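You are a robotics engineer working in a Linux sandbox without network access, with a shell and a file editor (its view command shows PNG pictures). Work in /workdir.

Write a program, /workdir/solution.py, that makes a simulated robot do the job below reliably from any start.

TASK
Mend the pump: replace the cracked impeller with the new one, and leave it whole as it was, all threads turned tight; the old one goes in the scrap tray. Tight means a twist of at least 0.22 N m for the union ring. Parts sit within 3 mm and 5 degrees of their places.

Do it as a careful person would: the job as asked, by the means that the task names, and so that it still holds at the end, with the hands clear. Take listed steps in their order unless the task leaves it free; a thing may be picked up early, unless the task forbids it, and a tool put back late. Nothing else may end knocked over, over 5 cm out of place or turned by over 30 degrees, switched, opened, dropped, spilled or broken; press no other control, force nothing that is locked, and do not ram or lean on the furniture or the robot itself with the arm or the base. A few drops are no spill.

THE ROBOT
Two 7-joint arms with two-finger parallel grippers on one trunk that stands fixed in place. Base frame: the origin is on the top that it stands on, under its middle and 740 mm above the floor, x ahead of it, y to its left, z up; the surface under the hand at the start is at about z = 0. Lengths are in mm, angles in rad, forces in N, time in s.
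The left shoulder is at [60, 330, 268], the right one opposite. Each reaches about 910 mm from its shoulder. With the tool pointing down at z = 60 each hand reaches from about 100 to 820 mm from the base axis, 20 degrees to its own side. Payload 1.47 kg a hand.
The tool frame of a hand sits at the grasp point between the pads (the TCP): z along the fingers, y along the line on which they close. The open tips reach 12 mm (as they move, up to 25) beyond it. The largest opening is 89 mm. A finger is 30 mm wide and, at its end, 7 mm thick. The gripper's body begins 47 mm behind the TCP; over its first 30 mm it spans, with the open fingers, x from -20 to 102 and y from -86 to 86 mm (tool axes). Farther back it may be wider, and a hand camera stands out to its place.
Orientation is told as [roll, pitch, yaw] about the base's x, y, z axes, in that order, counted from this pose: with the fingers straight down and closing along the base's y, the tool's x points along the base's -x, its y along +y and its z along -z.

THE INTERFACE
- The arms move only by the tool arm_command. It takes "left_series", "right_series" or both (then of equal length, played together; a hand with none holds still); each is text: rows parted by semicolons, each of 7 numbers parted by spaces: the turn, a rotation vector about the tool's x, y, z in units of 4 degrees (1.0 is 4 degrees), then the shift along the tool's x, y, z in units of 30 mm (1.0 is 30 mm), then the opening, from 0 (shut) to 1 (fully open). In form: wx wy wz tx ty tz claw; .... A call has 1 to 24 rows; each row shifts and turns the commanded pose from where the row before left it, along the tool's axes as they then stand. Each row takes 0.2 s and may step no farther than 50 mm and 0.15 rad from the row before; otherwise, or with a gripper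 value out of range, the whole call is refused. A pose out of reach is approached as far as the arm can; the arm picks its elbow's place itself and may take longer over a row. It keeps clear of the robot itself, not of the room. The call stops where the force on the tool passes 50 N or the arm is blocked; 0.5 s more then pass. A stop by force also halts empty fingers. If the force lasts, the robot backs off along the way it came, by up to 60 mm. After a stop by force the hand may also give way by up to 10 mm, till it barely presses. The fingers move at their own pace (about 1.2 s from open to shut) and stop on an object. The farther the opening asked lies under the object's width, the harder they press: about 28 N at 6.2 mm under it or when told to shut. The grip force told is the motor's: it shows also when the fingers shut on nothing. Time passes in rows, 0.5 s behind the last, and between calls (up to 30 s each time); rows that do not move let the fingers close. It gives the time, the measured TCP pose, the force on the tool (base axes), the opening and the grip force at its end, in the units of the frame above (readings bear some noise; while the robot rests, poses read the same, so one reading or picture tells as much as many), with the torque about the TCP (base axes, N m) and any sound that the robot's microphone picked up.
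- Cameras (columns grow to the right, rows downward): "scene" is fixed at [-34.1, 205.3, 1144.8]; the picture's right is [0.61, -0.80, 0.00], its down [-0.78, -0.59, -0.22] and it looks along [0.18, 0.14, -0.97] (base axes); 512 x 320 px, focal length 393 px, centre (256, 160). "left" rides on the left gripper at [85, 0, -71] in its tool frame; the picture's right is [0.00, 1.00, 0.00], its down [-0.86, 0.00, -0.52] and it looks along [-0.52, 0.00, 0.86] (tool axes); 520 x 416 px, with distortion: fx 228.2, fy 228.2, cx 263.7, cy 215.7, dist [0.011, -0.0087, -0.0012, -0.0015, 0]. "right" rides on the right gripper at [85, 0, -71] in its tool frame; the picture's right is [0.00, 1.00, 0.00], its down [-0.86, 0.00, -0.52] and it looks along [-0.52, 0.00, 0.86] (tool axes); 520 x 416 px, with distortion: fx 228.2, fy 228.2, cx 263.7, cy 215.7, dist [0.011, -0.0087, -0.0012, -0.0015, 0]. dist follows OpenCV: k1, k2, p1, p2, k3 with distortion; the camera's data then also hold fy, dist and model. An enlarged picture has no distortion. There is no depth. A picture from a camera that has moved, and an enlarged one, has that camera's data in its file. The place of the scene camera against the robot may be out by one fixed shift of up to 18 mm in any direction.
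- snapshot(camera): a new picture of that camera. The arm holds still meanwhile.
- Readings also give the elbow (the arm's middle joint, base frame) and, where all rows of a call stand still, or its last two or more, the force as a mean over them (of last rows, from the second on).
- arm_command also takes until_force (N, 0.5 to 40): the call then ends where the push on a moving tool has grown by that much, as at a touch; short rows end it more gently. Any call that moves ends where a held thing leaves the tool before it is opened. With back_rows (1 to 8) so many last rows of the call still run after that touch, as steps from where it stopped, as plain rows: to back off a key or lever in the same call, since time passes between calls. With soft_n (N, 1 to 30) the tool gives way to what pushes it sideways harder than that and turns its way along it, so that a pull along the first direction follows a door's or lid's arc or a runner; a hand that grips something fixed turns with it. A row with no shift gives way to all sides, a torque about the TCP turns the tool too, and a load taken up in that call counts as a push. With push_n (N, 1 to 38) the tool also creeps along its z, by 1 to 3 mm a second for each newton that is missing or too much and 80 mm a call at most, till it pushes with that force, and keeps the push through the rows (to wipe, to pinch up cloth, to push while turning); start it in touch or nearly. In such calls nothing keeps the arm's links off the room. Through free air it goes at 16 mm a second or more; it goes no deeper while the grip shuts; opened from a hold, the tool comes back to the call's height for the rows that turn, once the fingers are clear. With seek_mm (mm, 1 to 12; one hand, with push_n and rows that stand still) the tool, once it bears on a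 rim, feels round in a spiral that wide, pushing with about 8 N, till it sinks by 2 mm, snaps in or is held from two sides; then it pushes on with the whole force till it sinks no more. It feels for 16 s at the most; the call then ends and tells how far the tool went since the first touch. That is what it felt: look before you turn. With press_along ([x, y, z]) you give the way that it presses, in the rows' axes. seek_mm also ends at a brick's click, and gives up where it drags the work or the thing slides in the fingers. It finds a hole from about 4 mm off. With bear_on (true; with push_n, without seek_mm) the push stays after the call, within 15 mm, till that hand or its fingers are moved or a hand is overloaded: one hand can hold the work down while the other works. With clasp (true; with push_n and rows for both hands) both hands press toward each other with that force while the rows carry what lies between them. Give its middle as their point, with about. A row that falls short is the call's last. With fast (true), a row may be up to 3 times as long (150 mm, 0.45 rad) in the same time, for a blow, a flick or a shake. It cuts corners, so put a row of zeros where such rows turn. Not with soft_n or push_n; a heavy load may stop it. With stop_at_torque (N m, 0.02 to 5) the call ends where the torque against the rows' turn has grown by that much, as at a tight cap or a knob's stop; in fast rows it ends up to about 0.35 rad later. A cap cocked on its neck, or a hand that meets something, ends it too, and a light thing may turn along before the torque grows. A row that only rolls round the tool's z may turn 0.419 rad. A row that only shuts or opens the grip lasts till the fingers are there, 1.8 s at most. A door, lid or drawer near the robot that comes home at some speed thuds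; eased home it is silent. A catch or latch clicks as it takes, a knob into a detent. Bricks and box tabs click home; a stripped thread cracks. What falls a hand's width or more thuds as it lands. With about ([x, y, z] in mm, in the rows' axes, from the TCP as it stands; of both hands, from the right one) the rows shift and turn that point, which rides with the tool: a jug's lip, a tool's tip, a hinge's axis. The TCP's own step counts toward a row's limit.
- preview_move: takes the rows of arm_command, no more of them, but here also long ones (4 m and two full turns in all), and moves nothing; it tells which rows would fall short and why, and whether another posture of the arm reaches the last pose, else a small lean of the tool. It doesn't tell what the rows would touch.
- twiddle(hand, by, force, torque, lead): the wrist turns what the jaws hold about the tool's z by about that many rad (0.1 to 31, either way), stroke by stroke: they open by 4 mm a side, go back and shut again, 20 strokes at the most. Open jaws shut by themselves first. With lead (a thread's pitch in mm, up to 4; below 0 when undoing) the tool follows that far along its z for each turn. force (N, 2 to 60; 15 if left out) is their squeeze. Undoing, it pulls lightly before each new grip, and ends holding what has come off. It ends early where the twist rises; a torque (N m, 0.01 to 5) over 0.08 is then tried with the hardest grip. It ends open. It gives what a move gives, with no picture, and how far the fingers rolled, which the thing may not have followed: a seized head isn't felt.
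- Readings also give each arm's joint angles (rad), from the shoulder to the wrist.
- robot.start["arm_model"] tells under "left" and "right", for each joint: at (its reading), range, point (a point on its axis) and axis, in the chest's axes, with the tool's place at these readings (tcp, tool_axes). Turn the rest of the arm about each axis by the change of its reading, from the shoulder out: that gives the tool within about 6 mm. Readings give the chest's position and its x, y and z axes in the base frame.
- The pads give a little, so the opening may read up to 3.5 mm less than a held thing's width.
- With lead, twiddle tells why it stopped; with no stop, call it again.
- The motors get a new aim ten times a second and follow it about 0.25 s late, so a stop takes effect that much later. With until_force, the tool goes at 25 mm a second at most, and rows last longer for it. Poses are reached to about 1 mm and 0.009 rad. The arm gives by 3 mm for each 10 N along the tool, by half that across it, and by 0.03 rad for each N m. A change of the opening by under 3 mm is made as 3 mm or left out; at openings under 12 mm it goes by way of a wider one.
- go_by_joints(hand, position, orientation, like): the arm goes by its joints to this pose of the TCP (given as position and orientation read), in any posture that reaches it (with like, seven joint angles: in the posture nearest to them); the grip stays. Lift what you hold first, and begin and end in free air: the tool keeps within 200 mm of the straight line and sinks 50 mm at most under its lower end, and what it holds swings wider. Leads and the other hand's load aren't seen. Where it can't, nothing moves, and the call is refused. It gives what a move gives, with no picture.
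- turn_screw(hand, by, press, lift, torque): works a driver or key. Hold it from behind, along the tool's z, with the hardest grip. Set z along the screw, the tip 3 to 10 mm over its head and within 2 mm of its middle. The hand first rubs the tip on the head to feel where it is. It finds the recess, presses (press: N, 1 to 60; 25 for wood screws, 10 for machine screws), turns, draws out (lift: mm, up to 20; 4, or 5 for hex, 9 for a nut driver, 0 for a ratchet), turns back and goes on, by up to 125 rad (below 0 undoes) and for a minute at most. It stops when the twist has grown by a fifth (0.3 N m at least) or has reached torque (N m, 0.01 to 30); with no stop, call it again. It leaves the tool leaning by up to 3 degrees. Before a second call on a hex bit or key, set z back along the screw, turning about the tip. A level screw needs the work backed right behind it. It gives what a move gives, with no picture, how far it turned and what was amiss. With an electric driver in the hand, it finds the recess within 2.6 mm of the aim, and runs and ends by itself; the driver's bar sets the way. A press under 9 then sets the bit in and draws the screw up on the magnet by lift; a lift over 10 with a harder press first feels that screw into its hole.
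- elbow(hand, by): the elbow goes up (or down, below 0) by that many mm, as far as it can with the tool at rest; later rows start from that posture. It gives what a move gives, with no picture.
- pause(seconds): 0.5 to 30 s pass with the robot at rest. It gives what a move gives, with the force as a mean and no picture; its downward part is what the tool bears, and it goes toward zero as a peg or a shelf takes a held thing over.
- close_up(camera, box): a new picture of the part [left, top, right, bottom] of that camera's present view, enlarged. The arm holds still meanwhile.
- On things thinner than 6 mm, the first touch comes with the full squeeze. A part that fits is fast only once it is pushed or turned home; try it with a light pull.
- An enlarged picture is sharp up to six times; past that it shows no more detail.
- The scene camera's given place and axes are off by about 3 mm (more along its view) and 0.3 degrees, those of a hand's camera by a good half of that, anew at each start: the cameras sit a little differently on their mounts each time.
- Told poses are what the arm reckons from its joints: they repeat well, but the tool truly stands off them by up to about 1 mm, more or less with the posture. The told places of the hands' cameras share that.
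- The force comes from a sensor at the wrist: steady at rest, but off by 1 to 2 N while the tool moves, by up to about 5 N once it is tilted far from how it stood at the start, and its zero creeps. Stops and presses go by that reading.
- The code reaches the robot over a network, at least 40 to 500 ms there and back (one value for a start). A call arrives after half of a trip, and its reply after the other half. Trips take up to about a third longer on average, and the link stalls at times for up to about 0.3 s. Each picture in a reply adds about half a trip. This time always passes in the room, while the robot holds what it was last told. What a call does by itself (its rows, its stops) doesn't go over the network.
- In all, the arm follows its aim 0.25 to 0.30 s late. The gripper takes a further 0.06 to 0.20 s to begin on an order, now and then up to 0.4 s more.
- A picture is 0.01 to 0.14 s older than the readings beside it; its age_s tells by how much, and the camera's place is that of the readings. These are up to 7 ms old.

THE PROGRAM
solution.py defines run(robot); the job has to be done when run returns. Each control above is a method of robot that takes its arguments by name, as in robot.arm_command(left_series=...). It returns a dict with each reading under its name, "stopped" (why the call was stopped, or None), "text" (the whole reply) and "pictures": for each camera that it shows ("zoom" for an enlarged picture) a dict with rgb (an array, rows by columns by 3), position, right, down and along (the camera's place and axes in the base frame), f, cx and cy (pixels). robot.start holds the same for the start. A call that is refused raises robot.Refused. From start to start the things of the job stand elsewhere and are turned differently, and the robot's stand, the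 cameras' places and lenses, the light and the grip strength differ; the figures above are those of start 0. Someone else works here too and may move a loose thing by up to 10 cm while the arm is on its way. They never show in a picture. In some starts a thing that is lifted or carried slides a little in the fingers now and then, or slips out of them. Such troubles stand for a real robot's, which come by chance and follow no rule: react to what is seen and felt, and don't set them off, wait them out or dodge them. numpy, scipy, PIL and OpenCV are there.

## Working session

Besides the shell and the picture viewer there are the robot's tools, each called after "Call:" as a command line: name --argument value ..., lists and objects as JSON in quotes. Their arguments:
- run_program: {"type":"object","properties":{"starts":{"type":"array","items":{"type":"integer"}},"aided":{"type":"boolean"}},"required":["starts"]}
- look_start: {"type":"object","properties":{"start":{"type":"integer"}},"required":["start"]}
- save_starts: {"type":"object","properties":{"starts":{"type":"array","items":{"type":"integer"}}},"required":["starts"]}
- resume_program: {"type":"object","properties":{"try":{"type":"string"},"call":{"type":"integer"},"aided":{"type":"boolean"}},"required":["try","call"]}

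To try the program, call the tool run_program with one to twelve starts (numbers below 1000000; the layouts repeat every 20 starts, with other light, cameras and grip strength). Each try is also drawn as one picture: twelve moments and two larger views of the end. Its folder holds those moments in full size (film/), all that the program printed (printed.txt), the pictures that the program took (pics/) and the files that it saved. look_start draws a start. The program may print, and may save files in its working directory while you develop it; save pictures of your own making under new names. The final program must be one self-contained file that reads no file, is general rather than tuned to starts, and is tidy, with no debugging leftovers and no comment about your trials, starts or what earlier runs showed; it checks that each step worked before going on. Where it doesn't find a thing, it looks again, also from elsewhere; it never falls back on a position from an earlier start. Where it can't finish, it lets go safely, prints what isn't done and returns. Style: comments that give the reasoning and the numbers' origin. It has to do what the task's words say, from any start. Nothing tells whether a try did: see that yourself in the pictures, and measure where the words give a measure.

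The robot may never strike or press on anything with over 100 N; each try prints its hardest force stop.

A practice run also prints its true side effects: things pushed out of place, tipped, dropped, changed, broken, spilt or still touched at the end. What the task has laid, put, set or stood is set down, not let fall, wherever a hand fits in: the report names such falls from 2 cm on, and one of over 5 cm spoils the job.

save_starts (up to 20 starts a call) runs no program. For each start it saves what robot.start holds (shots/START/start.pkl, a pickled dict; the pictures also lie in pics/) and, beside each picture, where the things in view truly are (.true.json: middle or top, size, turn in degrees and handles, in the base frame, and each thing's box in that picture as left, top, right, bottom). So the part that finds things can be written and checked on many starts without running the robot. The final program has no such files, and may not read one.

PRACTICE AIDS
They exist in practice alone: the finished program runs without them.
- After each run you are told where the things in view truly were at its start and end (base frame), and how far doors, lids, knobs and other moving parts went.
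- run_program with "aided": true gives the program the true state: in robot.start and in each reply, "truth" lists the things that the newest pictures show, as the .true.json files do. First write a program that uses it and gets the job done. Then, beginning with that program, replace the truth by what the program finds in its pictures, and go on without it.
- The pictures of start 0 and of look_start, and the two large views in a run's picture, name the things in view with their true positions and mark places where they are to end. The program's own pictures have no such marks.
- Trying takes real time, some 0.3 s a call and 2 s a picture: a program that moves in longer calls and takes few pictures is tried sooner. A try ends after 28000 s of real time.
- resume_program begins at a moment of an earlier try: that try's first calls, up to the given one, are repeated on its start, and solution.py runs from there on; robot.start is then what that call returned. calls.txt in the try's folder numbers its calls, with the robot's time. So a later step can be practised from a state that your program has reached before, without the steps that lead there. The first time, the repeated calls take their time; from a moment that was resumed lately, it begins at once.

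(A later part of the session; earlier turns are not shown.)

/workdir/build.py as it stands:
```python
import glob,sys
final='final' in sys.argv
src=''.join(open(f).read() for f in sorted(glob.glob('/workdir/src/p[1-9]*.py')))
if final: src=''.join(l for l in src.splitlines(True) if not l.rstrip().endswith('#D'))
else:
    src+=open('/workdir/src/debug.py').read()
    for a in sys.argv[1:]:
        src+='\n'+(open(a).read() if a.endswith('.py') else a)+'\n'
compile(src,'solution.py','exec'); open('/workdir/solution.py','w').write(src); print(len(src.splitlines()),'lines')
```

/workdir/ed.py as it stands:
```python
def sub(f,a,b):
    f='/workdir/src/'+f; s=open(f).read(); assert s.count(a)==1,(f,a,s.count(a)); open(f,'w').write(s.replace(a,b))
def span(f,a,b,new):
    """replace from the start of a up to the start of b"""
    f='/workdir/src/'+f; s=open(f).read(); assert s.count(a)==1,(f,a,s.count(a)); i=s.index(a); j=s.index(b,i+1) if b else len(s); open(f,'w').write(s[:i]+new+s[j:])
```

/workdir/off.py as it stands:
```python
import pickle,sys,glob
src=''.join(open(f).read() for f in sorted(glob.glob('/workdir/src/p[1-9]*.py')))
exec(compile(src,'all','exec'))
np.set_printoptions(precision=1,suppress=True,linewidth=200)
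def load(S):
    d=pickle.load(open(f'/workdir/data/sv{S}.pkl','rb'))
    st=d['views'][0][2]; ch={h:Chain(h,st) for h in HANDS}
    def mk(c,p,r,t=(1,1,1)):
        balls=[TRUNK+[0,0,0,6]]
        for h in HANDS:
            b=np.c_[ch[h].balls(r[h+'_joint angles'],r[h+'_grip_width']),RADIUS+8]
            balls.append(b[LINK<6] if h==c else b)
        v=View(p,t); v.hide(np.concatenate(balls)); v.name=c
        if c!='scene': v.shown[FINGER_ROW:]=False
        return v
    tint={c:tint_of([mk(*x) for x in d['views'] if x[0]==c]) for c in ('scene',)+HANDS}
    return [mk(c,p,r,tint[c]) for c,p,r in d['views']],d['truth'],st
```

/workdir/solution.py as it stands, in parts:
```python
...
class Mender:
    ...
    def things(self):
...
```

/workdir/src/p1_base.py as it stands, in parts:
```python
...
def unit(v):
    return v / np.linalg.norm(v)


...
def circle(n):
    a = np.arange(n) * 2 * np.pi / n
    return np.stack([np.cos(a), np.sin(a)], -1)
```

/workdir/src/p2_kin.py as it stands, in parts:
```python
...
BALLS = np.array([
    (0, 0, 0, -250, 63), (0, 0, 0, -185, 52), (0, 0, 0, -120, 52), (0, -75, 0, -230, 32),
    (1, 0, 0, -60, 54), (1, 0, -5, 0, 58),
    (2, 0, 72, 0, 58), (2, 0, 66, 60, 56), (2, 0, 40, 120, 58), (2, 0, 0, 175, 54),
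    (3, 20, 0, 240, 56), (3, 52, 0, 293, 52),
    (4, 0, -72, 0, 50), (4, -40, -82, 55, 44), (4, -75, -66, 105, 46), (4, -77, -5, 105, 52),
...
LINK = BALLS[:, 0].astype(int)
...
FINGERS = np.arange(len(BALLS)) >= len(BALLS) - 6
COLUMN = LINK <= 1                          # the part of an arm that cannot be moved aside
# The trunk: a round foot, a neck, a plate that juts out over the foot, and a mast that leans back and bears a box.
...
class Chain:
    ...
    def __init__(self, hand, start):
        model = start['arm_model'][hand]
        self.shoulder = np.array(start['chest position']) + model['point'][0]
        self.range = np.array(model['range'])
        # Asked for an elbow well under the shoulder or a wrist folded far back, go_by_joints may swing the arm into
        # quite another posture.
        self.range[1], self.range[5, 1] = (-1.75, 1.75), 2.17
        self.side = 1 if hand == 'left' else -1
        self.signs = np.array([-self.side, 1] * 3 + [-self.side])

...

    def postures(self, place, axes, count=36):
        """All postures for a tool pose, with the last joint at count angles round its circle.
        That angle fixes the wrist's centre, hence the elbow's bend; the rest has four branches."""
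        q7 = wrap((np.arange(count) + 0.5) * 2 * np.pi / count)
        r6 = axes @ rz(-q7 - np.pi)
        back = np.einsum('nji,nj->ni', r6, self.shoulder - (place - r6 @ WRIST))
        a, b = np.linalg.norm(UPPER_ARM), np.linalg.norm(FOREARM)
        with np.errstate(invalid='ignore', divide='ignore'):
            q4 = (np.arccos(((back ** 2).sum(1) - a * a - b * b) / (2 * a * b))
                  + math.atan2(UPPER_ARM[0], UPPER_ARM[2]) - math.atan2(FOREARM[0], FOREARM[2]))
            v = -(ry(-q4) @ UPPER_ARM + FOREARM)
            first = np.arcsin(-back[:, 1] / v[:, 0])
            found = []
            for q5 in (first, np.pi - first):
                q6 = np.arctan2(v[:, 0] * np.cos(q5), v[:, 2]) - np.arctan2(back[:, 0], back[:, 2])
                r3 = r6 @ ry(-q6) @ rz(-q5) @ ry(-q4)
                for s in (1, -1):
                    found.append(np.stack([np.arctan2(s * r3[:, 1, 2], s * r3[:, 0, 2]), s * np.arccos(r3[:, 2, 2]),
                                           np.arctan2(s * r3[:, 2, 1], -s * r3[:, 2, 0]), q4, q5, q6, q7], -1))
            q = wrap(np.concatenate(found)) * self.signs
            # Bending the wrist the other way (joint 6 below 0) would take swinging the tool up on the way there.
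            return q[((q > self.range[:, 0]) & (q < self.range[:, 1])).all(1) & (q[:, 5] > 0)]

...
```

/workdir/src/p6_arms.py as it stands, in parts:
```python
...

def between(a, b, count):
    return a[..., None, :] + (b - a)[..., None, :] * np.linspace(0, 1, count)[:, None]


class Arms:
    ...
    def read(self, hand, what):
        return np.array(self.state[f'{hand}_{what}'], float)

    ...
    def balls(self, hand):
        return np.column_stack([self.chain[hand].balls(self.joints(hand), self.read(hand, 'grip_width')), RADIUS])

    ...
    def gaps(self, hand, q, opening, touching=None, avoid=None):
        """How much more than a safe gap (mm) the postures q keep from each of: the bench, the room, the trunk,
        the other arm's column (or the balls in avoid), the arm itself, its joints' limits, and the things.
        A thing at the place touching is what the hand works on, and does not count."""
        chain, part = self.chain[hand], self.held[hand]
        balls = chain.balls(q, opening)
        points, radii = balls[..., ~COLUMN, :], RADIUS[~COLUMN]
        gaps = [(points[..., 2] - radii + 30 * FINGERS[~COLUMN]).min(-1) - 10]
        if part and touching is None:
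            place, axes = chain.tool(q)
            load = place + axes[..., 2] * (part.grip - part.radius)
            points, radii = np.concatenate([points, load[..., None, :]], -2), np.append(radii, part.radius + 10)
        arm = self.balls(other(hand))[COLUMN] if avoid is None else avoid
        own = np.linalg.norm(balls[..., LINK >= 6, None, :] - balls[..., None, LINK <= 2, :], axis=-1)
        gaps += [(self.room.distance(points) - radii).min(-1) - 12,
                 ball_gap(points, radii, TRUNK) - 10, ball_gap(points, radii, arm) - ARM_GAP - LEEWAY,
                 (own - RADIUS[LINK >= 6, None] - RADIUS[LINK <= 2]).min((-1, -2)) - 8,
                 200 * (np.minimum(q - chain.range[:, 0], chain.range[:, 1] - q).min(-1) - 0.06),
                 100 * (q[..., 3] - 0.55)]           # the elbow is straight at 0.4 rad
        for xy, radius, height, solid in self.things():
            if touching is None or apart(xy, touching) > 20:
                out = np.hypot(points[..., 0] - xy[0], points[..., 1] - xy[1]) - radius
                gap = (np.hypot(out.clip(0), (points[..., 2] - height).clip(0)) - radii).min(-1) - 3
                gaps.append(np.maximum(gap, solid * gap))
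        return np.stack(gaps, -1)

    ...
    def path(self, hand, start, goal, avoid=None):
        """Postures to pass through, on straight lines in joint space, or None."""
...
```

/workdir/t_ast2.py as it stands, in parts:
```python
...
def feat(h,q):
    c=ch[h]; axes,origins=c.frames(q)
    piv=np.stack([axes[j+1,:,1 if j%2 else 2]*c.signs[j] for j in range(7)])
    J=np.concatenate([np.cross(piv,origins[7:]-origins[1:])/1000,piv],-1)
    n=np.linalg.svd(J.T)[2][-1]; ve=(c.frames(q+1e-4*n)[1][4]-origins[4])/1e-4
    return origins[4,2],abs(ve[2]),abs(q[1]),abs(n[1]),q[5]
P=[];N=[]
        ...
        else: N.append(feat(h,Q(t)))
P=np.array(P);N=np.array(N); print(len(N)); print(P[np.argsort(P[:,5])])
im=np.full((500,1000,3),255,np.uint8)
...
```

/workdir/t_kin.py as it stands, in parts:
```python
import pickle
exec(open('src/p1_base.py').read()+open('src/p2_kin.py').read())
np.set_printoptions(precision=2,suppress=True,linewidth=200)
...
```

View /workdir/pics/m3.png

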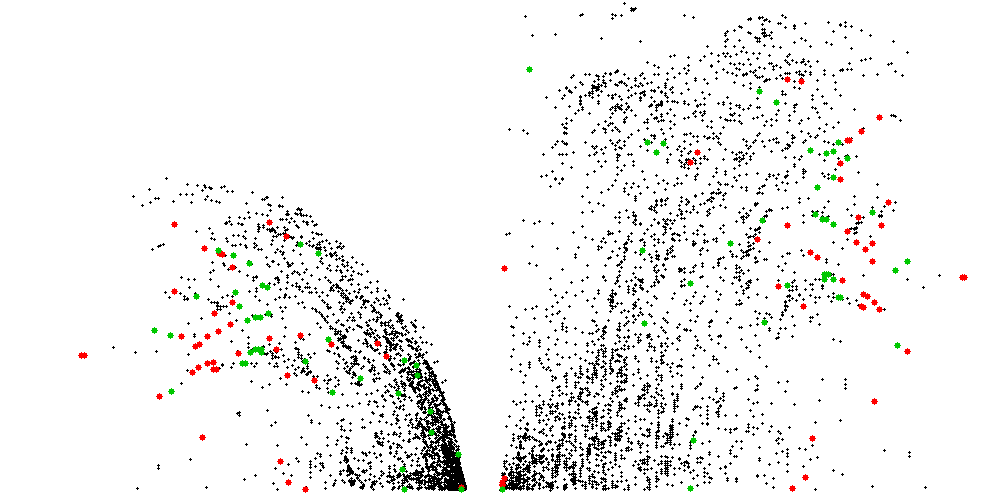

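```bash
cd /workdir && python - <<'EOF'
s=open('t_ast2.py').read()
s=s.replace("    return origins[4,2],abs(ve[2]),abs(q[1]),abs(n[1]),q[5]","""    e=origins[4]-origins[0]; w=unit(origins[5]-origins[0]); t=unit(origins[7]-origins[0])
    return origins[4,2],(e-w*(e@w))[2],(e-t*(e@t))[2],origins[4,2]-origins[5,2],origins[7,2]""")
s=s[:s.index('P=np.array(P)')]+"""
P=np.array(P);N=np.array(N); P=P[P[:,0]<555]; print(P[np.argsort(P[:,5])][::1].round(1)[:,[0,1,2,3,4,5,7]][-22:])
for i in (1,2,3): print(i,np.percentile(N[:,i],[0,0.3,1,3,10,30]))
im=np.full((500,1000,3),255,np.uint8)
for A,col,r in ((N,(0,0,0),1),(P,(0,0,255),3),(P[:,6:],(0,200,0),2)):
    for a in A:
        rr=r if r!=3 else int(2+2*a[5]**.5)
        cv2.circle(im,(int(a[0]-100),int(250-a[1])),rr,col,-1); cv2.circle(im,(500+int(a[0]-100),int(150-a[3])),rr,col,-1)
cv2.imwrite('pics/m3.png',im)
"""
open('t_ast3.py','w').write(s)
EOF
python t_ast3.py
```

```text
[[ 486.8   22.7  128.4 -220.1  550.6    0.4   51. ]
 [ 313.8  -63.4   22.4 -262.   328.6    0.4  -32.1]
 [ 295.7 -105.    -5.  -281.7  330.6    0.4  -61. ]
 [ 369.4   -3.1  182.7 -199.2  392.3    0.4   29. ]
 [ 313.1  -66.6   19.3 -264.1  330.5    0.4  -27.5]
 [ 281.7 -106.4   -6.1 -265.4  309.9    0.5  -52.8]
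 [ 299.2  -86.9   -1.7 -277.1  328.9    0.5  -36.4]
 [ 314.5  -55.4   51.4 -235.7  349.5    0.5   -0.2]
 [ 307.5  -77.8   10.7 -268.   329.3    0.5  -21.8]
 [ 307.2  -73.     9.5 -269.7  329.9    0.6  -14.9]
 [ 387.9  -23.9  155.1 -248.2  489.9    0.7   16.1]
 [ 298.6  -81.    -2.3 -276.4  328.2    0.7  -17.6]
 [ 292.9  -88.7  -13.1 -284.3  331.     0.8  -21.8]
 [ 181.9 -116.9  -58.6 -269.3  204.6    0.8  -33.3]
 [ 431.3   42.1  176.  -148.2  505.     0.9  100.7]
 [ 184.7 -116.   -54.4 -268.8  206.1    0.9  -18.2]
 [ 414.9  -53.3   41.8 -308.3  627.8    1.6   46.3]
 [ 380.3  -91.5  -24.1 -347.5  774.7    2.2  -19.4]
 [ 302.1 -125.4 -127.  -326.3  488.2    3.2   63.9]
 [ 405.1  -23.7  100.2 -269.1  793.9    3.5   -1.5]
 [ 388.9   18.7  198.1 -193.4  531.8    4.3   59.4]
 [ 376.2  -62.    48.7 -290.   531.4    5.7   53.5]]
1 [-120.34  -64.27  -31.2     0.21   61.1   119.14]
2 [-134.12  -47.04  -18.73   11.15   98.09  199.05]
3 [-350.07 -319.14 -269.94 -205.19 -121.09  -42.33]
```

View /workdir/pics/m3.png

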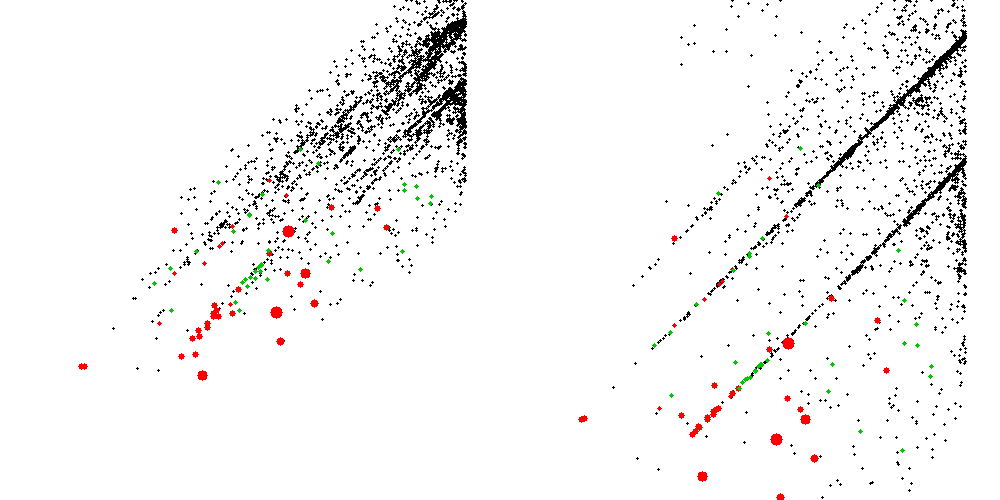

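```bash
cd /workdir && cat > /tmp/e4.py <<'EOF'
import sys; sys.path.insert(0,'/workdir')
from ed import *
span('p2_kin.py', "        # Asked for an elbow well under", "        self.side =", "")
sub('p2_kin.py', """    def postures(self, place, axes, count=36):""", '''    def elbow_lift(self, balls):
        """Above 0 where the elbow is high, or well over the line from shoulder to wrist. Asked for an
        elbow that hangs lower, go_by_joints may swing the arm into quite another posture."""
        elbow, wrist = (balls[..., i, :] - self.shoulder for i in (ELBOW_BALL, WRIST_BALL))
        line = wrist[..., 2] * (elbow * wrist).sum(-1) / (wrist * wrist).sum(-1)
        return elbow[..., 2] - np.minimum(line + 40, 180)

    def postures(self, place, axes, count=36):''')
sub('p2_kin.py', "COLUMN = LINK <= 1 ", "ELBOW_BALL, WRIST_BALL = 11, 21\nCOLUMN = LINK <= 1 ")
sub('p6_arms.py', """                 100 * (q[..., 3] - 0.55)]           # the elbow is straight at 0.4 rad
""", """                 100 * (q[..., 3] - 0.55),           # the elbow is straight at 0.4 rad
                 soft(chain.elbow_lift(balls), 0.12)]
""")
sub('p6_arms.py', "                gaps.append(np.maximum(gap, solid * gap))\n", "                gaps.append(soft(gap, solid))\n")
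sub('p6_arms.py', "def between(a, b, count):", '''def soft(gap, weight):
    """A gap whose shortfall counts only with this weight."""
    return np.maximum(gap, weight * gap)


def between(a, b, count):''')
sub('p6_arms.py', "the arm itself, its joints' limits, and the things.", "the arm itself, postures to be shunned, and the things.")
EOF
python /tmp/e4.py && python build.py && python -c "
import solution as S; print(S.BALLS[[11,21]])"; cat t_plan.py
```

```text
1698 lines
[[  3.  52.   0. 293.  52.]
 [  6.   0.   0.   0.  46.]]
from off import *
import time
def note(*a): pass
def watch(*a): pass
np.set_printoptions(precision=2)
class Fake:
    def __init__(s,st): s.start=st
def setup(S):
    V,T,st=load(S); M=Mender(Fake(st)); A=M.arms; A.room=R=Room(V)
    M.pump=R.pumps()[0]; M.tray=R.tray(V)
    R.map_obstacles(M.pump,[(M.pump,88),(M.tray,88),((60,330),70),((60,-330),70),((0,0),60)])
    M.new.place=R.sightings(M.new,V,M.taken(M.new))[0]
    return M,A,R,T
if __name__=='__main__':
  for S in map(int,sys.argv[1:]):
    M,A,R,T=setup(S)
    out=[]; t0=time.time()
    for h in HANDS:
        out.append(f'| {h} now {A.slack(h,A.joints(h),89):.0f}')
        for n,xy,low,op,roll,tch in (('pump',M.pump,126,73,np.pi/2,M.pump),('imp',M.new.place,59,34,0,M.new.place),('tray',M.tray_spot(h),63,34,0,M.tray)):
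            o=A.options(h,xy,low,op,roll,None,tch) if xy is not None else []
            out.append(f'{n} {o[0][0]:.0f}' if o else f'{n} --')
            if o and o[0][0]<12: out[-1]+='('+'bench room trunk column self lim str a b c d e f g h'.split()[A.gaps(h,o[0][1],op,tch).min(0).argmin()]+')'
    M.choose_hand()
    print(S,M.hand,*out,round(np.degrees(M.tray[2])),T['scrap'].get('turn'),round(time.time()-t0,1))
```

```bash
cd /workdir && sed -i 's/A.options(h,xy,low,op,roll,None,tch)/A.options(h,xy,low,op,roll,touching=tch)/; s/lim str a b/lim str elbow a b/' t_plan.py && (python t_plan.py 0 1 2 3 4 5 6 7 8 9 > /tmp/a.txt 2>&1 & python t_plan.py 10 11 12 13 14 15 16 17 18 19 > /tmp/b.txt 2>&1; wait); cat /tmp/a.txt /tmp/b.txt | cut -c1-170
```

```text
0 left | left now 97 pump 82 imp 42 tray 40 | right now 92 pump 105 imp 50 tray -- 90 None 1.2
1 right | left now 118 pump 39 imp -1(d) tray -- | right now 79 pump 32 imp -1(d) tray 62 135 None 1.1
2 right | left now 87 pump 12(lim) imp -- tray -2(elbow) | right now 105 pump 21 imp -- tray 62 90 None 1.4
3 left | left now 108 pump 92 imp 48 tray 28 | right now 55 pump 71 imp 48 tray -- 90 None 1.3
4 right | left now 64 pump -- imp -- tray 30 | right now 95 pump 33 imp -- tray 62 86 None 1.7
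5 left | left now 92 pump 91 imp 40 tray 28 | right now 101 pump 63 imp 40 tray -- 90 None 1.2
6 right | left now 117 pump 32 imp 16 tray -- | right now 95 pump 38 imp 16 tray 62 135 None 1.1
7 left | left now 83 pump 90 imp 49 tray 15 | right now 109 pump 125 imp 24 tray -- 90 None 1.4
8 right | left now 72 pump 6(lim) imp -- tray 33 | right now 114 pump 13 imp -- tray 31 90 None 1.2
9 left | left now 21 pump 86 imp 58 tray 20 | right now 107 pump 80 imp 37 tray -- 87 None 1.4
10 left | left now 76 pump 74 imp 33 tray 33 | right now 99 pump 75 imp 33 tray -- 90 None 1.2
11 left | left now 77 pump 65 imp 58 tray 44 | right now 85 pump 91 imp 58 tray -- 87 None 1.2
12 right | left now 76 pump -0(lim) imp 44 tray 33 | right now 96 pump 16 imp -- tray 62 90 None 1.4
13 right | left now 89 pump 32 imp 17 tray -- | right now 69 pump 32 imp 49 tray 51 135 None 1.2
14 left | left now 57 pump 65 imp 18 tray 20 | right now 103 pump 72 imp 18 tray -- 90 None 1.4
15 right | left now 111 pump 3(column) imp -0(d) tray -- | right now 96 pump 1(lim) imp -0(d) tray 62 135 None 1.2
16 left | left now 96 pump 96 imp 58 tray 30 | right now 105 pump 125 imp 32 tray -- 90 None 1.2
17 left | left now 40 pump 73 imp 21 tray 13 | right now 100 pump 67 imp 21 tray -- 86 None 1.4
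18 left | left now 63 pump 76 imp 33 tray 12(lim) | right now 96 pump 55 imp 33 tray -- 90 None 1.3
19 left | left now 85 pump 59 imp 7(d) tray 31 | right now 113 pump 64 imp 7(d) tray -- 90 None 1.2
```

```bash
cd /workdir && cat src/x_stress.py; python build.py src/x_stress.py "SEED=2; ODDS=dict(uni=0.5, cov=0.4, cra=0.4, new=0.8)"
```

```text
_call, _transfer = Arms.call, Mender.transfer
RNG, BUDGET = [None], [0, 0]
def transfer(self, part, put, take=None):
    if RNG[0] is None:
        RNG[0] = np.random.default_rng(int(abs(self.arms.robot.start['pictures']['scene']['position'][0]) * 10) + SEED)
    BUDGET[:] = RNG[0].random() < ODDS[part.name[:3]], RNG[0].integers(0, 7)
    return _transfer(self, part, put, take)
def call(self, control, **arguments):
    for hand, part in self.held.items():
        if part and BUDGET[0] and control == 'arm_command' and hand + '_series' in arguments and len(arguments) == 1:
            rows = [r.split() for r in arguments[hand + '_series'].split(';')]
            if len(rows) >= 3:
                BUDGET[1] -= 1
                if BUDGET[1] < 0:
                    BUDGET[0] = 0
                    k = RNG[0].integers(0, len(rows) - 2)
                    rows = rows[:k + 3]
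                    for r in rows[k:]: r[6] = '%.3f' % min(1, (self.read(hand, 'grip_width') + 14) / 89)
                    self.held[hand] = None
                    _call(self, control, **{hand + '_series': '; '.join(' '.join(r) for r in rows)})
                    note('DROP', part.name, self.place(hand)); print('drop', part.name, self.place(hand).round())
                    self.aim[hand] = self.pose(hand); part.place, part.standing = self.place(hand)[:2], False
                    raise Lost(part)
    return _call(self, control, **arguments)
Arms.call, Mender.transfer = call, transfer
1727 lines
```

Call:
run_program --starts '[48,46,53,55,42,52,44,41]' --aided true

```text
start 48: the program ran to its end; ended at 249 s after 148 calls; force stops 0; side effects: none; picture: runs/047_start48/film.png
truly, at the start (base frame, mm): new impeller middle [138.0, 224.0, 24.0], turned -130.0 degrees; pump cover middle [10.0, 150.0, 133.0], turned 90.0 degrees; union ring middle [10.0, 150.0, 111.0], turned 90.0 degrees; scrap top [295.0, -310.0, 4.0], turned 89.0 degrees
truly, at the end (base frame, mm): pump cover middle [-12.0, 63.0, 21.0], turned -127.0 degrees; union ring middle [161.0, 35.0, 9.0], turned 165.0 degrees; cracked impeller middle [10.0, 150.0, 102.0], turned 90.0 degrees; scrap top [295.0, -310.0, 4.0], turned 89.0 degrees; leaflet middle [-223.0, 332.0, 133.0], turned 108.0 degrees
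drop cover [ 10. 150. 174.]
The cover has slipped out of the fingers.
Stopped: the cover lies where no hand can take it. Not done: take the cover off; scrap the cracked impeller; fit the new impeller; put the cover on; screw the union ring tight
calls 148 time 249.3

start 46: the program ran to its end; ended at 1090 s after 663 calls; force stops 0; side effects: none; picture: runs/047_start46/film.png
truly, at the start (base frame, mm): pump cover middle [113.0, -99.0, 133.0], turned 135.0 degrees; union ring middle [113.0, -99.0, 111.0], turned 135.0 degrees; scrap top [640.0, -222.0, 4.0], turned 134.0 degrees
truly, at the end (base frame, mm): new impeller middle [113.0, -99.0, 102.0], turned 27.0 degrees; pump cover middle [113.0, -99.0, 133.0], turned 135.0 degrees; union ring middle [113.0, -99.0, 111.0], turned 29.0 degrees; cracked impeller middle [637.0, -220.0, 28.0], turned 70.0 degrees; scrap top [640.0, -222.0, 4.0], turned 134.0 degrees; leaflet middle [-261.0, -65.0, 133.0], turned 123.0 degrees
drop union ring [148. -38. 211.]
The union ring has slipped out of the fingers.
drop cracked impeller [113. -98. 143.]
The cracked impeller has slipped out of the fingers.
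drop new impeller [107. -81. 208.]
The new impeller has slipped out of the fingers.
The pump is mended and the cracked impeller is in the scrap tray.
calls 639 time 1090.4

start 53: the program ran to its end; ended at 241 s after 152 calls; force stops 0; side effects: none; picture: runs/047_start53/film.png
truly, at the start (base frame, mm): new impeller middle [90.0, 119.0, 24.0], turned -81.0 degrees; pump cover middle [113.0, -99.0, 133.0], turned 135.0 degrees; union ring middle [113.0, -99.0, 111.0], turned 135.0 degrees; scrap top [640.0, -222.0, 4.0], turned 134.0 degrees
truly, at the end (base frame, mm): new impeller middle [90.0, 119.0, 24.0], turned -81.0 degrees; pump cover middle [310.0, -100.0, 27.0], turned 120.0 degrees; union ring middle [245.0, 35.0, 9.0], turned -123.0 degrees; cracked impeller middle [113.0, -99.0, 102.0], turned 135.0 degrees; scrap top [640.0, -222.0, 4.0], turned 134.0 degrees; leaflet middle [-183.0, -96.0, 133.0], turned 139.0 degrees
Stopped: the cracked impeller cannot be gripped. Not done: scrap the cracked impeller; fit the new impeller; put the cover on; screw the union ring tight
calls 152 time 240.6

start 55: the program ran to its end; ended at 602 s after 372 calls; force stops 0; side effects: none; picture: runs/047_start55/film.png
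truly, at the start (base frame, mm): new impeller middle [186.0, -143.0, 24.0], turned -148.0 degrees; pump cover middle [113.0, -170.0, 133.0], turned 135.0 degrees; union ring middle [113.0, -170.0, 111.0], turned 135.0 degrees; scrap top [640.0, -293.0, 4.0], turned 134.0 degrees
truly, at the end (base frame, mm): new impeller middle [113.0, -169.0, 102.0], turned -73.0 degrees; pump cover middle [113.0, -169.0, 133.0], turned 132.0 degrees; union ring middle [113.0, -170.0, 111.0], turned -116.0 degrees; cracked impeller middle [642.0, -289.0, 28.0], turned 76.0 degrees; scrap top [640.0, -293.0, 4.0], turned 134.0 degrees; leaflet middle [-233.0, -216.0, 133.0], turned 124.0 degrees
drop union ring [ 115. -152.  213.]
The union ring has slipped out of the fingers.
The pump is mended and the cracked impeller is in the scrap tray.
calls 372 time 601.9

start 42: the program ran to its end; ended at 702 s after 411 calls; force stops 0; side effects: none; picture: runs/047_start42/film.png
truly, at the start (base frame, mm): new impeller middle [163.0, 258.0, 24.0], turned -104.0 degrees; pump cover middle [110.0, 150.0, 133.0], turned 90.0 degrees; union ring middle [110.0, 150.0, 111.0], turned 90.0 degrees; scrap top [395.0, -310.0, 4.0], turned 89.0 degrees
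truly, at the end (base frame, mm): new impeller middle [110.0, 150.0, 102.0], turned -57.0 degrees; pump cover middle [111.0, 149.0, 133.0], turned 90.0 degrees; union ring middle [110.0, 150.0, 111.0], turned 90.0 degrees; scrap top [395.0, -310.0, 4.0], turned 89.0 degrees; leaflet middle [-146.0, 346.0, 133.0], turned 101.0 degrees
drop new impeller [184. 258. 110.]
The new impeller has slipped out of the fingers.
drop union ring [295. 117.  86.]
The union ring has slipped out of the fingers.
The pump is mended and the cracked impeller is in the scrap tray.
calls 411 time 702.3

start 52: the program ran to its end; ended at 1174 s after 627 calls; force stops 0; side effects: none; picture: runs/047_start52/film.png
truly, at the start (base frame, mm): new impeller middle [313.0, 430.0, 24.0], turned -3.0 degrees; pump cover middle [160.0, 200.0, 133.0], turned 90.0 degrees; union ring middle [160.0, 200.0, 111.0], turned 90.0 degrees; scrap top [445.0, -260.0, 4.0], turned 89.0 degrees
truly, at the end (base frame, mm): new impeller middle [160.0, 200.0, 102.0], turned 40.0 degrees; pump cover middle [161.0, 200.0, 133.0], turned -25.0 degrees; union ring middle [160.0, 200.0, 111.0], turned 150.0 degrees; cracked impeller middle [446.0, -260.0, 28.0], turned -130.0 degrees; scrap top [445.0, -260.0, 4.0], turned 89.0 degrees; leaflet middle [-144.0, 425.0, 133.0], turned 94.0 degrees
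drop cracked impeller [330.  82. 134.]
The cracked impeller has slipped out of the fingers.
drop new impeller [373. 301. 121.]
The new impeller has slipped out of the fingers.
drop union ring [ 55. 130. 149.]
The union ring has slipped out of the fingers.
The pump is mended and the cracked impeller is in the scrap tray.
calls 627 time 1173.4

start 44: the program ran to its end; ended at 231 s after 127 calls; force stops 0; side effects: none; picture: runs/047_start44/film.png
truly, at the start (base frame, mm): new impeller middle [172.0, 267.0, 24.0], turned 60.0 degrees; pump cover middle [260.0, 300.0, 133.0], turned 90.0 degrees; union ring middle [260.0, 300.0, 111.0], turned 90.0 degrees; scrap top [545.0, -160.0, 4.0], turned 89.0 degrees
truly, at the end (base frame, mm): new impeller middle [172.0, 267.0, 24.0], turned 60.0 degrees; pump cover middle [160.0, 228.0, 27.0], turned 45.0 degrees; union ring middle [260.0, 115.0, 9.0], turned 165.0 degrees; cracked impeller middle [260.0, 300.0, 102.0], turned 90.0 degrees; scrap top [545.0, -160.0, 4.0], turned 89.0 degrees; leaflet middle [60.0, 633.0, 133.0], turned 88.0 degrees
drop cover [129. 156. 125.]
The cover has slipped out of the fingers.
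Stopped: the right hand finds no way to (160, 229). Not done: take the cover off; scrap the cracked impeller; fit the new impeller; put the cover on; screw the union ring tight
calls 127 time 231.3

start 41: the program ran to its end; ended at 786 s after 506 calls; force stops 0; side effects: none; picture: runs/047_start41/film.png
truly, at the start (base frame, mm): new impeller middle [105.0, 12.0, 24.0], turned 66.0 degrees; pump cover middle [113.0, -99.0, 133.0], turned 135.0 degrees; union ring middle [113.0, -99.0, 111.0], turned 135.0 degrees; scrap top [640.0, -222.0, 4.0], turned 134.0 degrees; scrap tray middle [640.0, -222.0, 12.0], turned 134.0 degrees
truly, at the end (base frame, mm): new impeller middle [113.0, -99.0, 102.0], turned 116.0 degrees; pump cover middle [113.0, -99.0, 133.0], turned 29.0 degrees; union ring middle [113.0, -99.0, 111.0], turned 140.0 degrees; cracked impeller middle [645.0, -225.0, 28.0], turned 102.0 degrees; scrap top [640.0, -222.0, 4.0], turned 134.0 degrees; leaflet middle [-236.0, -93.0, 133.0], turned 120.0 degrees
drop cover [113. -99. 193.]
The cover has slipped out of the fingers.
drop new impeller [105.  12. 112.]
The new impeller has slipped out of the fingers.
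The pump is mended and the cracked impeller is in the scrap tray.
calls 506 time 786.4
```

```bash
cd /workdir && for s in 53 44 48; do echo == $s; grep -v -E "undo|screw|ground" runs/047_start$s/log.txt | sed 's/array//g; s/  */ /g' | cut -c1-190 | tail -16; done; tail -22 runs/047_start53/trace.txt | head -14 | sed 's/  */ /g' | cut -c1-200
```

```text
== 53
 15 18 visit right [120. -95.] slack 29.57 [-1.13 0.9 2.39 2.91 -0.65 1.08 0.52] 2
 15 18 make way left [ 0.52 -0.3 -0.1 1.73 -0.05 1.45 2.4 ] 115.25 216.77 2
 21 30 measure union ring [111.49 -97.68] 0.98 off (([-1.51, 1.32]), 0) k01m
 23 31 measure union ring [111.38 -97.71] 0.96 off (([-1.62, 1.29]), 0) k02m
 23 31 visit right [111.38 -97.71] slack 24.50 [-1.15 0.89 2.44 2.93 -0.61 1.07 0.52] 2
 29 41 feel union ring 145.20 1.20
 85 138 bias [-0.24 -1.73 0.01] pump off (([0.12, 1.07]), 0)
 85 138 visit right [245. 35.] slack 23.00 [-0.32 1.24 1.47 2.35 -1.4 1.27 -1.15] 2
 95 154 set down union ring [0.7 0.8 0. ] [0.1 0.2 0.5]
 97 157 visit right [113.12 -97.93] slack 25.94 [-1.15 0.9 2.43 2.92 -0.62 1.07 0.52] 2
104 170 feel cover 185.30 0.30
112 184 pull [112.9 -98. 204.4] [ 0.4 -0.1 -0.3] None
112 184 visit right [ 310. -100.] slack 52.00 [-0.94 0.92 1.61 2.61 -1.17 1.04 0.52] 2
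122 200 set down cover [0.9 0.4 0.1] [ 0.2 -0.1 0.1]
124 203 visit right [113.12 -97.93] slack 25.94 [-1.15 0.9 2.43 2.92 -0.62 1.07 0.52] 2
130 213 feel cracked impeller 151.30 0.30
== 44
124 222 make way left [-2.28 0.32 2.42 1.12 0.14 1.82 -2.12] 12.99 37.88 None
124 222 visit right [159.65 228.92] slack -7.09 [ 1.08 0.58 0.35 1.82 -0.27 0.79 2.62] 3
124 222 make way left [-2.34 0.32 1.51 1.57 0.17 1.12 -2.12] 9.56 42.19 None
124 222 make way left [-2.29 0.42 2.21 1.5 0.1 1.5 -2.12] 12.73 38.37 None
124 222 make way left [-2.29 0.26 2.11 0.72 0.24 1.97 -2.12] 12.55 38.59 None
124 222 make way left [-2.35 0.4 1.67 1.54 0.08 1.77 -2.12] 9.06 42.82 None
124 222 visit right [159.65 228.92] slack -4.26 [ 1.64 0.57 -0.28 1.82 0.21 0.79 2.83] 3
124 222 make way left [-2.31 0.16 2.09 1.52 -0.07 2. -2.12] 11.72 39.59 None
124 222 make way left [-2.29 0.18 2.35 1.18 0.21 1.42 -2.12] 12.99 38.05 None
124 222 make way left [-2.29 0.28 2.44 1.43 -0.2 2.01 -2.12] 13.00 38.05 None
124 222 make way left [-2.28 0.34 2.32 1.47 0.06 1.23 -2.12] 12.63 37.49 None
124 222 visit right [159.65 228.92] slack -7.09 [ 2.13 0.77 -0.87 1.78 0.72 0.94 1.99] 3
124 222 make way left [-2.31 0.18 2.61 1.45 0.2 1.64 -2.12] 11.54 39.80 None
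124 222 make way left [-2.34 0.39 2.21 0.9 0.45 2.13 -2.12] 10.00 41.63 None
124 222 make way left [-2.3 0.37 2.67 1.56 0.29 1.45 -2.12] 12.31 38.88 None
124 222 make way left [-2.37 0.17 2.09 0.89 0.32 1.77 -2.12] 8.26 43.83 None
== 48
110 167 DROP cover [ 10. 150.1 173.9]
110 167 LOST cover [ 10. 150.1]
111 168 visit right [ 10.19 150.25] slack 21.92 [ 0.62 0.14 1.09 2.03 -0.14 1.05 2.83] 2
114 172 locate cover [ 10.19 150.25 125. ] [ 10.62 150.88 106. ] [0. 0. 1.] low 106.00 ov 0.91 (([-0.38, 0.88]), 0) k03l
114 172 stand up cover 137 1.58 right [ 10.62 150.88 158. ] z [ 0. 0. -1.] w 14.70 tilt, left, lean [0. 0. 0.] 52.00
116 188 > preview_move ["right hand would fall short: row 1 (row 1: the arm would meet the robot's body; short by 28.0 mm and 1.274 rad; another posture of the arm reaches the last pose)"]
116 188 visit right [ 10.62 150.88] slack 17.46 [ 0.34 0.49 1.51 2.01 -0.53 1.16 -1.07] 3
118 193 > go_by_joints ['heard: thud']
120 195 > preview_move ['every row is in reach']
125 202 approach [ 0.78 0.82 -0.4 ] [-0.2 -0.1 0.2]
126 203 caught 3.20
128 205 visit right [ 10.19 150.25] slack 35.25 [ 0.33 0.6 1.57 1.99 -0.64 1.22 -1.78] 2
131 209 locate cover [ 10.19 150.25 125. ] [ 13.94 140.73 130.99] [-0.83 0.43 -0.36] low 106.00 ov 0.48 (([ 4.61, 89.42]), 126) k04l
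131 209 visit right [ 10.62 150.88] slack 45.31 [ 0.32 0.56 1.73 1.7 -0.56 1.54 -1.57] 2
142 222 visit right [10. 65.] slack 16.64 [ 0.04 0.86 1.93 2.27 -0.81 1.36 1.57] 2
145 225 locate cover [10. 65. 20.] [-9.83 67.98 0. ] [0. 0. 1.] low 0.00 ov 0.74 (([2.17, 4.98]), 126) k05l
131 213.7 arm r n1 [0.0 0.0 0.0 | 0.0 0.0 -5.0] p 113.2 -97.6 156.2 o 0.3 0.1 -104.9 F 0.2 0.0 0.0 T 0.02 0.04 0.01 w 0.0 g 23 q -1.09 0.98 2.46 2.86 -0.60 1.21 0.56 
132 215.2 arm r n1 [0.0 0.0 0.0 | 0.0 0.0 0.0] p 113.2 -97.6 156.1 o 0.3 0.1 -104.9 F 0.1 -0.3 0.0 T 0.05 0.02 0.00 w 34.0 g 0 q -1.09 0.98 2.46 2.86 -0.60 1.21 0.56 
133 216.1 arm r n1 [0.3 0.0 0.0 | -0.3 0.5 0.0] p 113.3 -97.6 156.0 o -0.2 0.0 -104.9 F 0.1 0.1 -0.1 T 0.00 0.01 0.01 w 34.0 g 0 q -1.09 0.99 2.45 2.86 -0.60 1.21 0.55 
134 217.1 arm r n1 [-0.2 0.0 0.0 | -0.4 -0.1 -0.3] p 112.7 -98.6 157.0 o 0.3 0.1 -104.9 F 0.0 0.3 0.0 T -0.03 0.01 0.00 w 34.0 g 0 q -1.09 0.99 2.46 2.86 -0.60 1.22 0.56 
135 217.9 arm r n1 [0.3 -0.1 -0.0 | 0.8 0.2 0.7] p 114.4 -97.8 155.9 o -0.2 0.0 -104.9 F 0.2 0.3 0.3 T -0.02 0.03 0.00 w 34.0 g 0 q -1.09 0.99 2.45 2.86 -0.60 1.21 0.55 
136 220.0 arm r n5 [0.0 0.0 0.0 | 0.0 0.1 18.9] {'until_force': 6} p 114.0 -97.2 137.6 o -0.2 0.0 -104.9 F 0.3 0.1 0.8 T -0.02 0.04 0.01 w 34.0 g 0 q -1.10 0.95 2.41 2.90 -0.64 1.15 0.56 STOP
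137 221.5 arm r n3 [0.0 0.0 0.0 | 0.0 -0.3 -67.4] p 113.5 -97.9 205.4 o -0.2 0.1 -104.9 F 0.2 0.1 0.0 T 0.00 0.03 0.01 w 34.0 g 0 q -1.06 1.04 2.54 2.75 -0.52 1.37 0.55 
138 222.3 arm r n1 [0.0 0.0 0.0 | 0.0 0.0 0.0] p 113.6 -98.0 205.2 o -0.2 0.0 -104.9 F 0.4 -0.2 0.5 T 0.04 0.06 0.01 w 34.0 g 0 q -1.06 1.04 2.54 2.75 -0.52 1.37 0.55 
139 223.5 arm r n2 [-0.2 0.0 0.0 | -0.9 -0.5 48.7] p 112.2 -98.7 156.4 o -0.2 0.0 -104.9 F 0.6 -0.1 0.2 T 0.02 0.10 0.00 w 34.0 g 0 q -1.09 1.00 2.45 2.86 -0.60 1.22 0.56 
140 224.4 arm r n1 [-0.2 0.0 0.0 | 1.0 0.7 0.1] p 113.6 -98.0 156.3 o 0.3 0.1 -104.9 F 0.4 -0.2 0.4 T 0.05 0.06 0.01 w 34.0 g 0 q -1.09 0.99 2.46 2.86 -0.61 1.22 0.56 
141 225.3 arm r n1 [0.3 -0.1 -0.0 | -0.1 -0.5 -0.0] p 113.7 -98.0 156.3 o -0.2 0.0 -104.9 F 0.3 0.2 0.0 T -0.02 0.05 0.01 w 34.0 g 0 q -1.09 0.99 2.45 2.86 -0.60 1.22 0.55 
142 227.3 arm r n5 [0.0 0.0 0.0 | 0.0 0.1 19.3] {'until_force': 6} p 113.4 -97.9 137.8 o -0.2 0.0 -105.0 F 0.1 -0.1 0.9 T 0.02 0.02 0.00 w 34.0 g 0 q -1.09 0.96 2.40 2.90 -0.65 1.15 0.56 STOP
143 228.6 arm r n3 [0.0 0.0 0.0 | 0.0 -0.2 -67.2] p 112.4 -97.5 205.1 o -0.2 0.1 -104.9 F 0.4 -0.3 0.2 T 0.06 0.06 0.01 w 34.0 g 0 q -1.05 1.04 2.53 2.75 -0.53 1.37 0.56 
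144 229.5 arm r n1 [0.0 0.0 0.0 | 0.0 0.0 0.0] p 112.6 -97.4 204.9 o -0.2 0.0 -104.9 F 0.6 0.0 0.0 T 0.02 0.09 0.01 w 34.0 g 0 q -1.05 1.04 2.53 2.75 -0.53 1.37 0.56 
```

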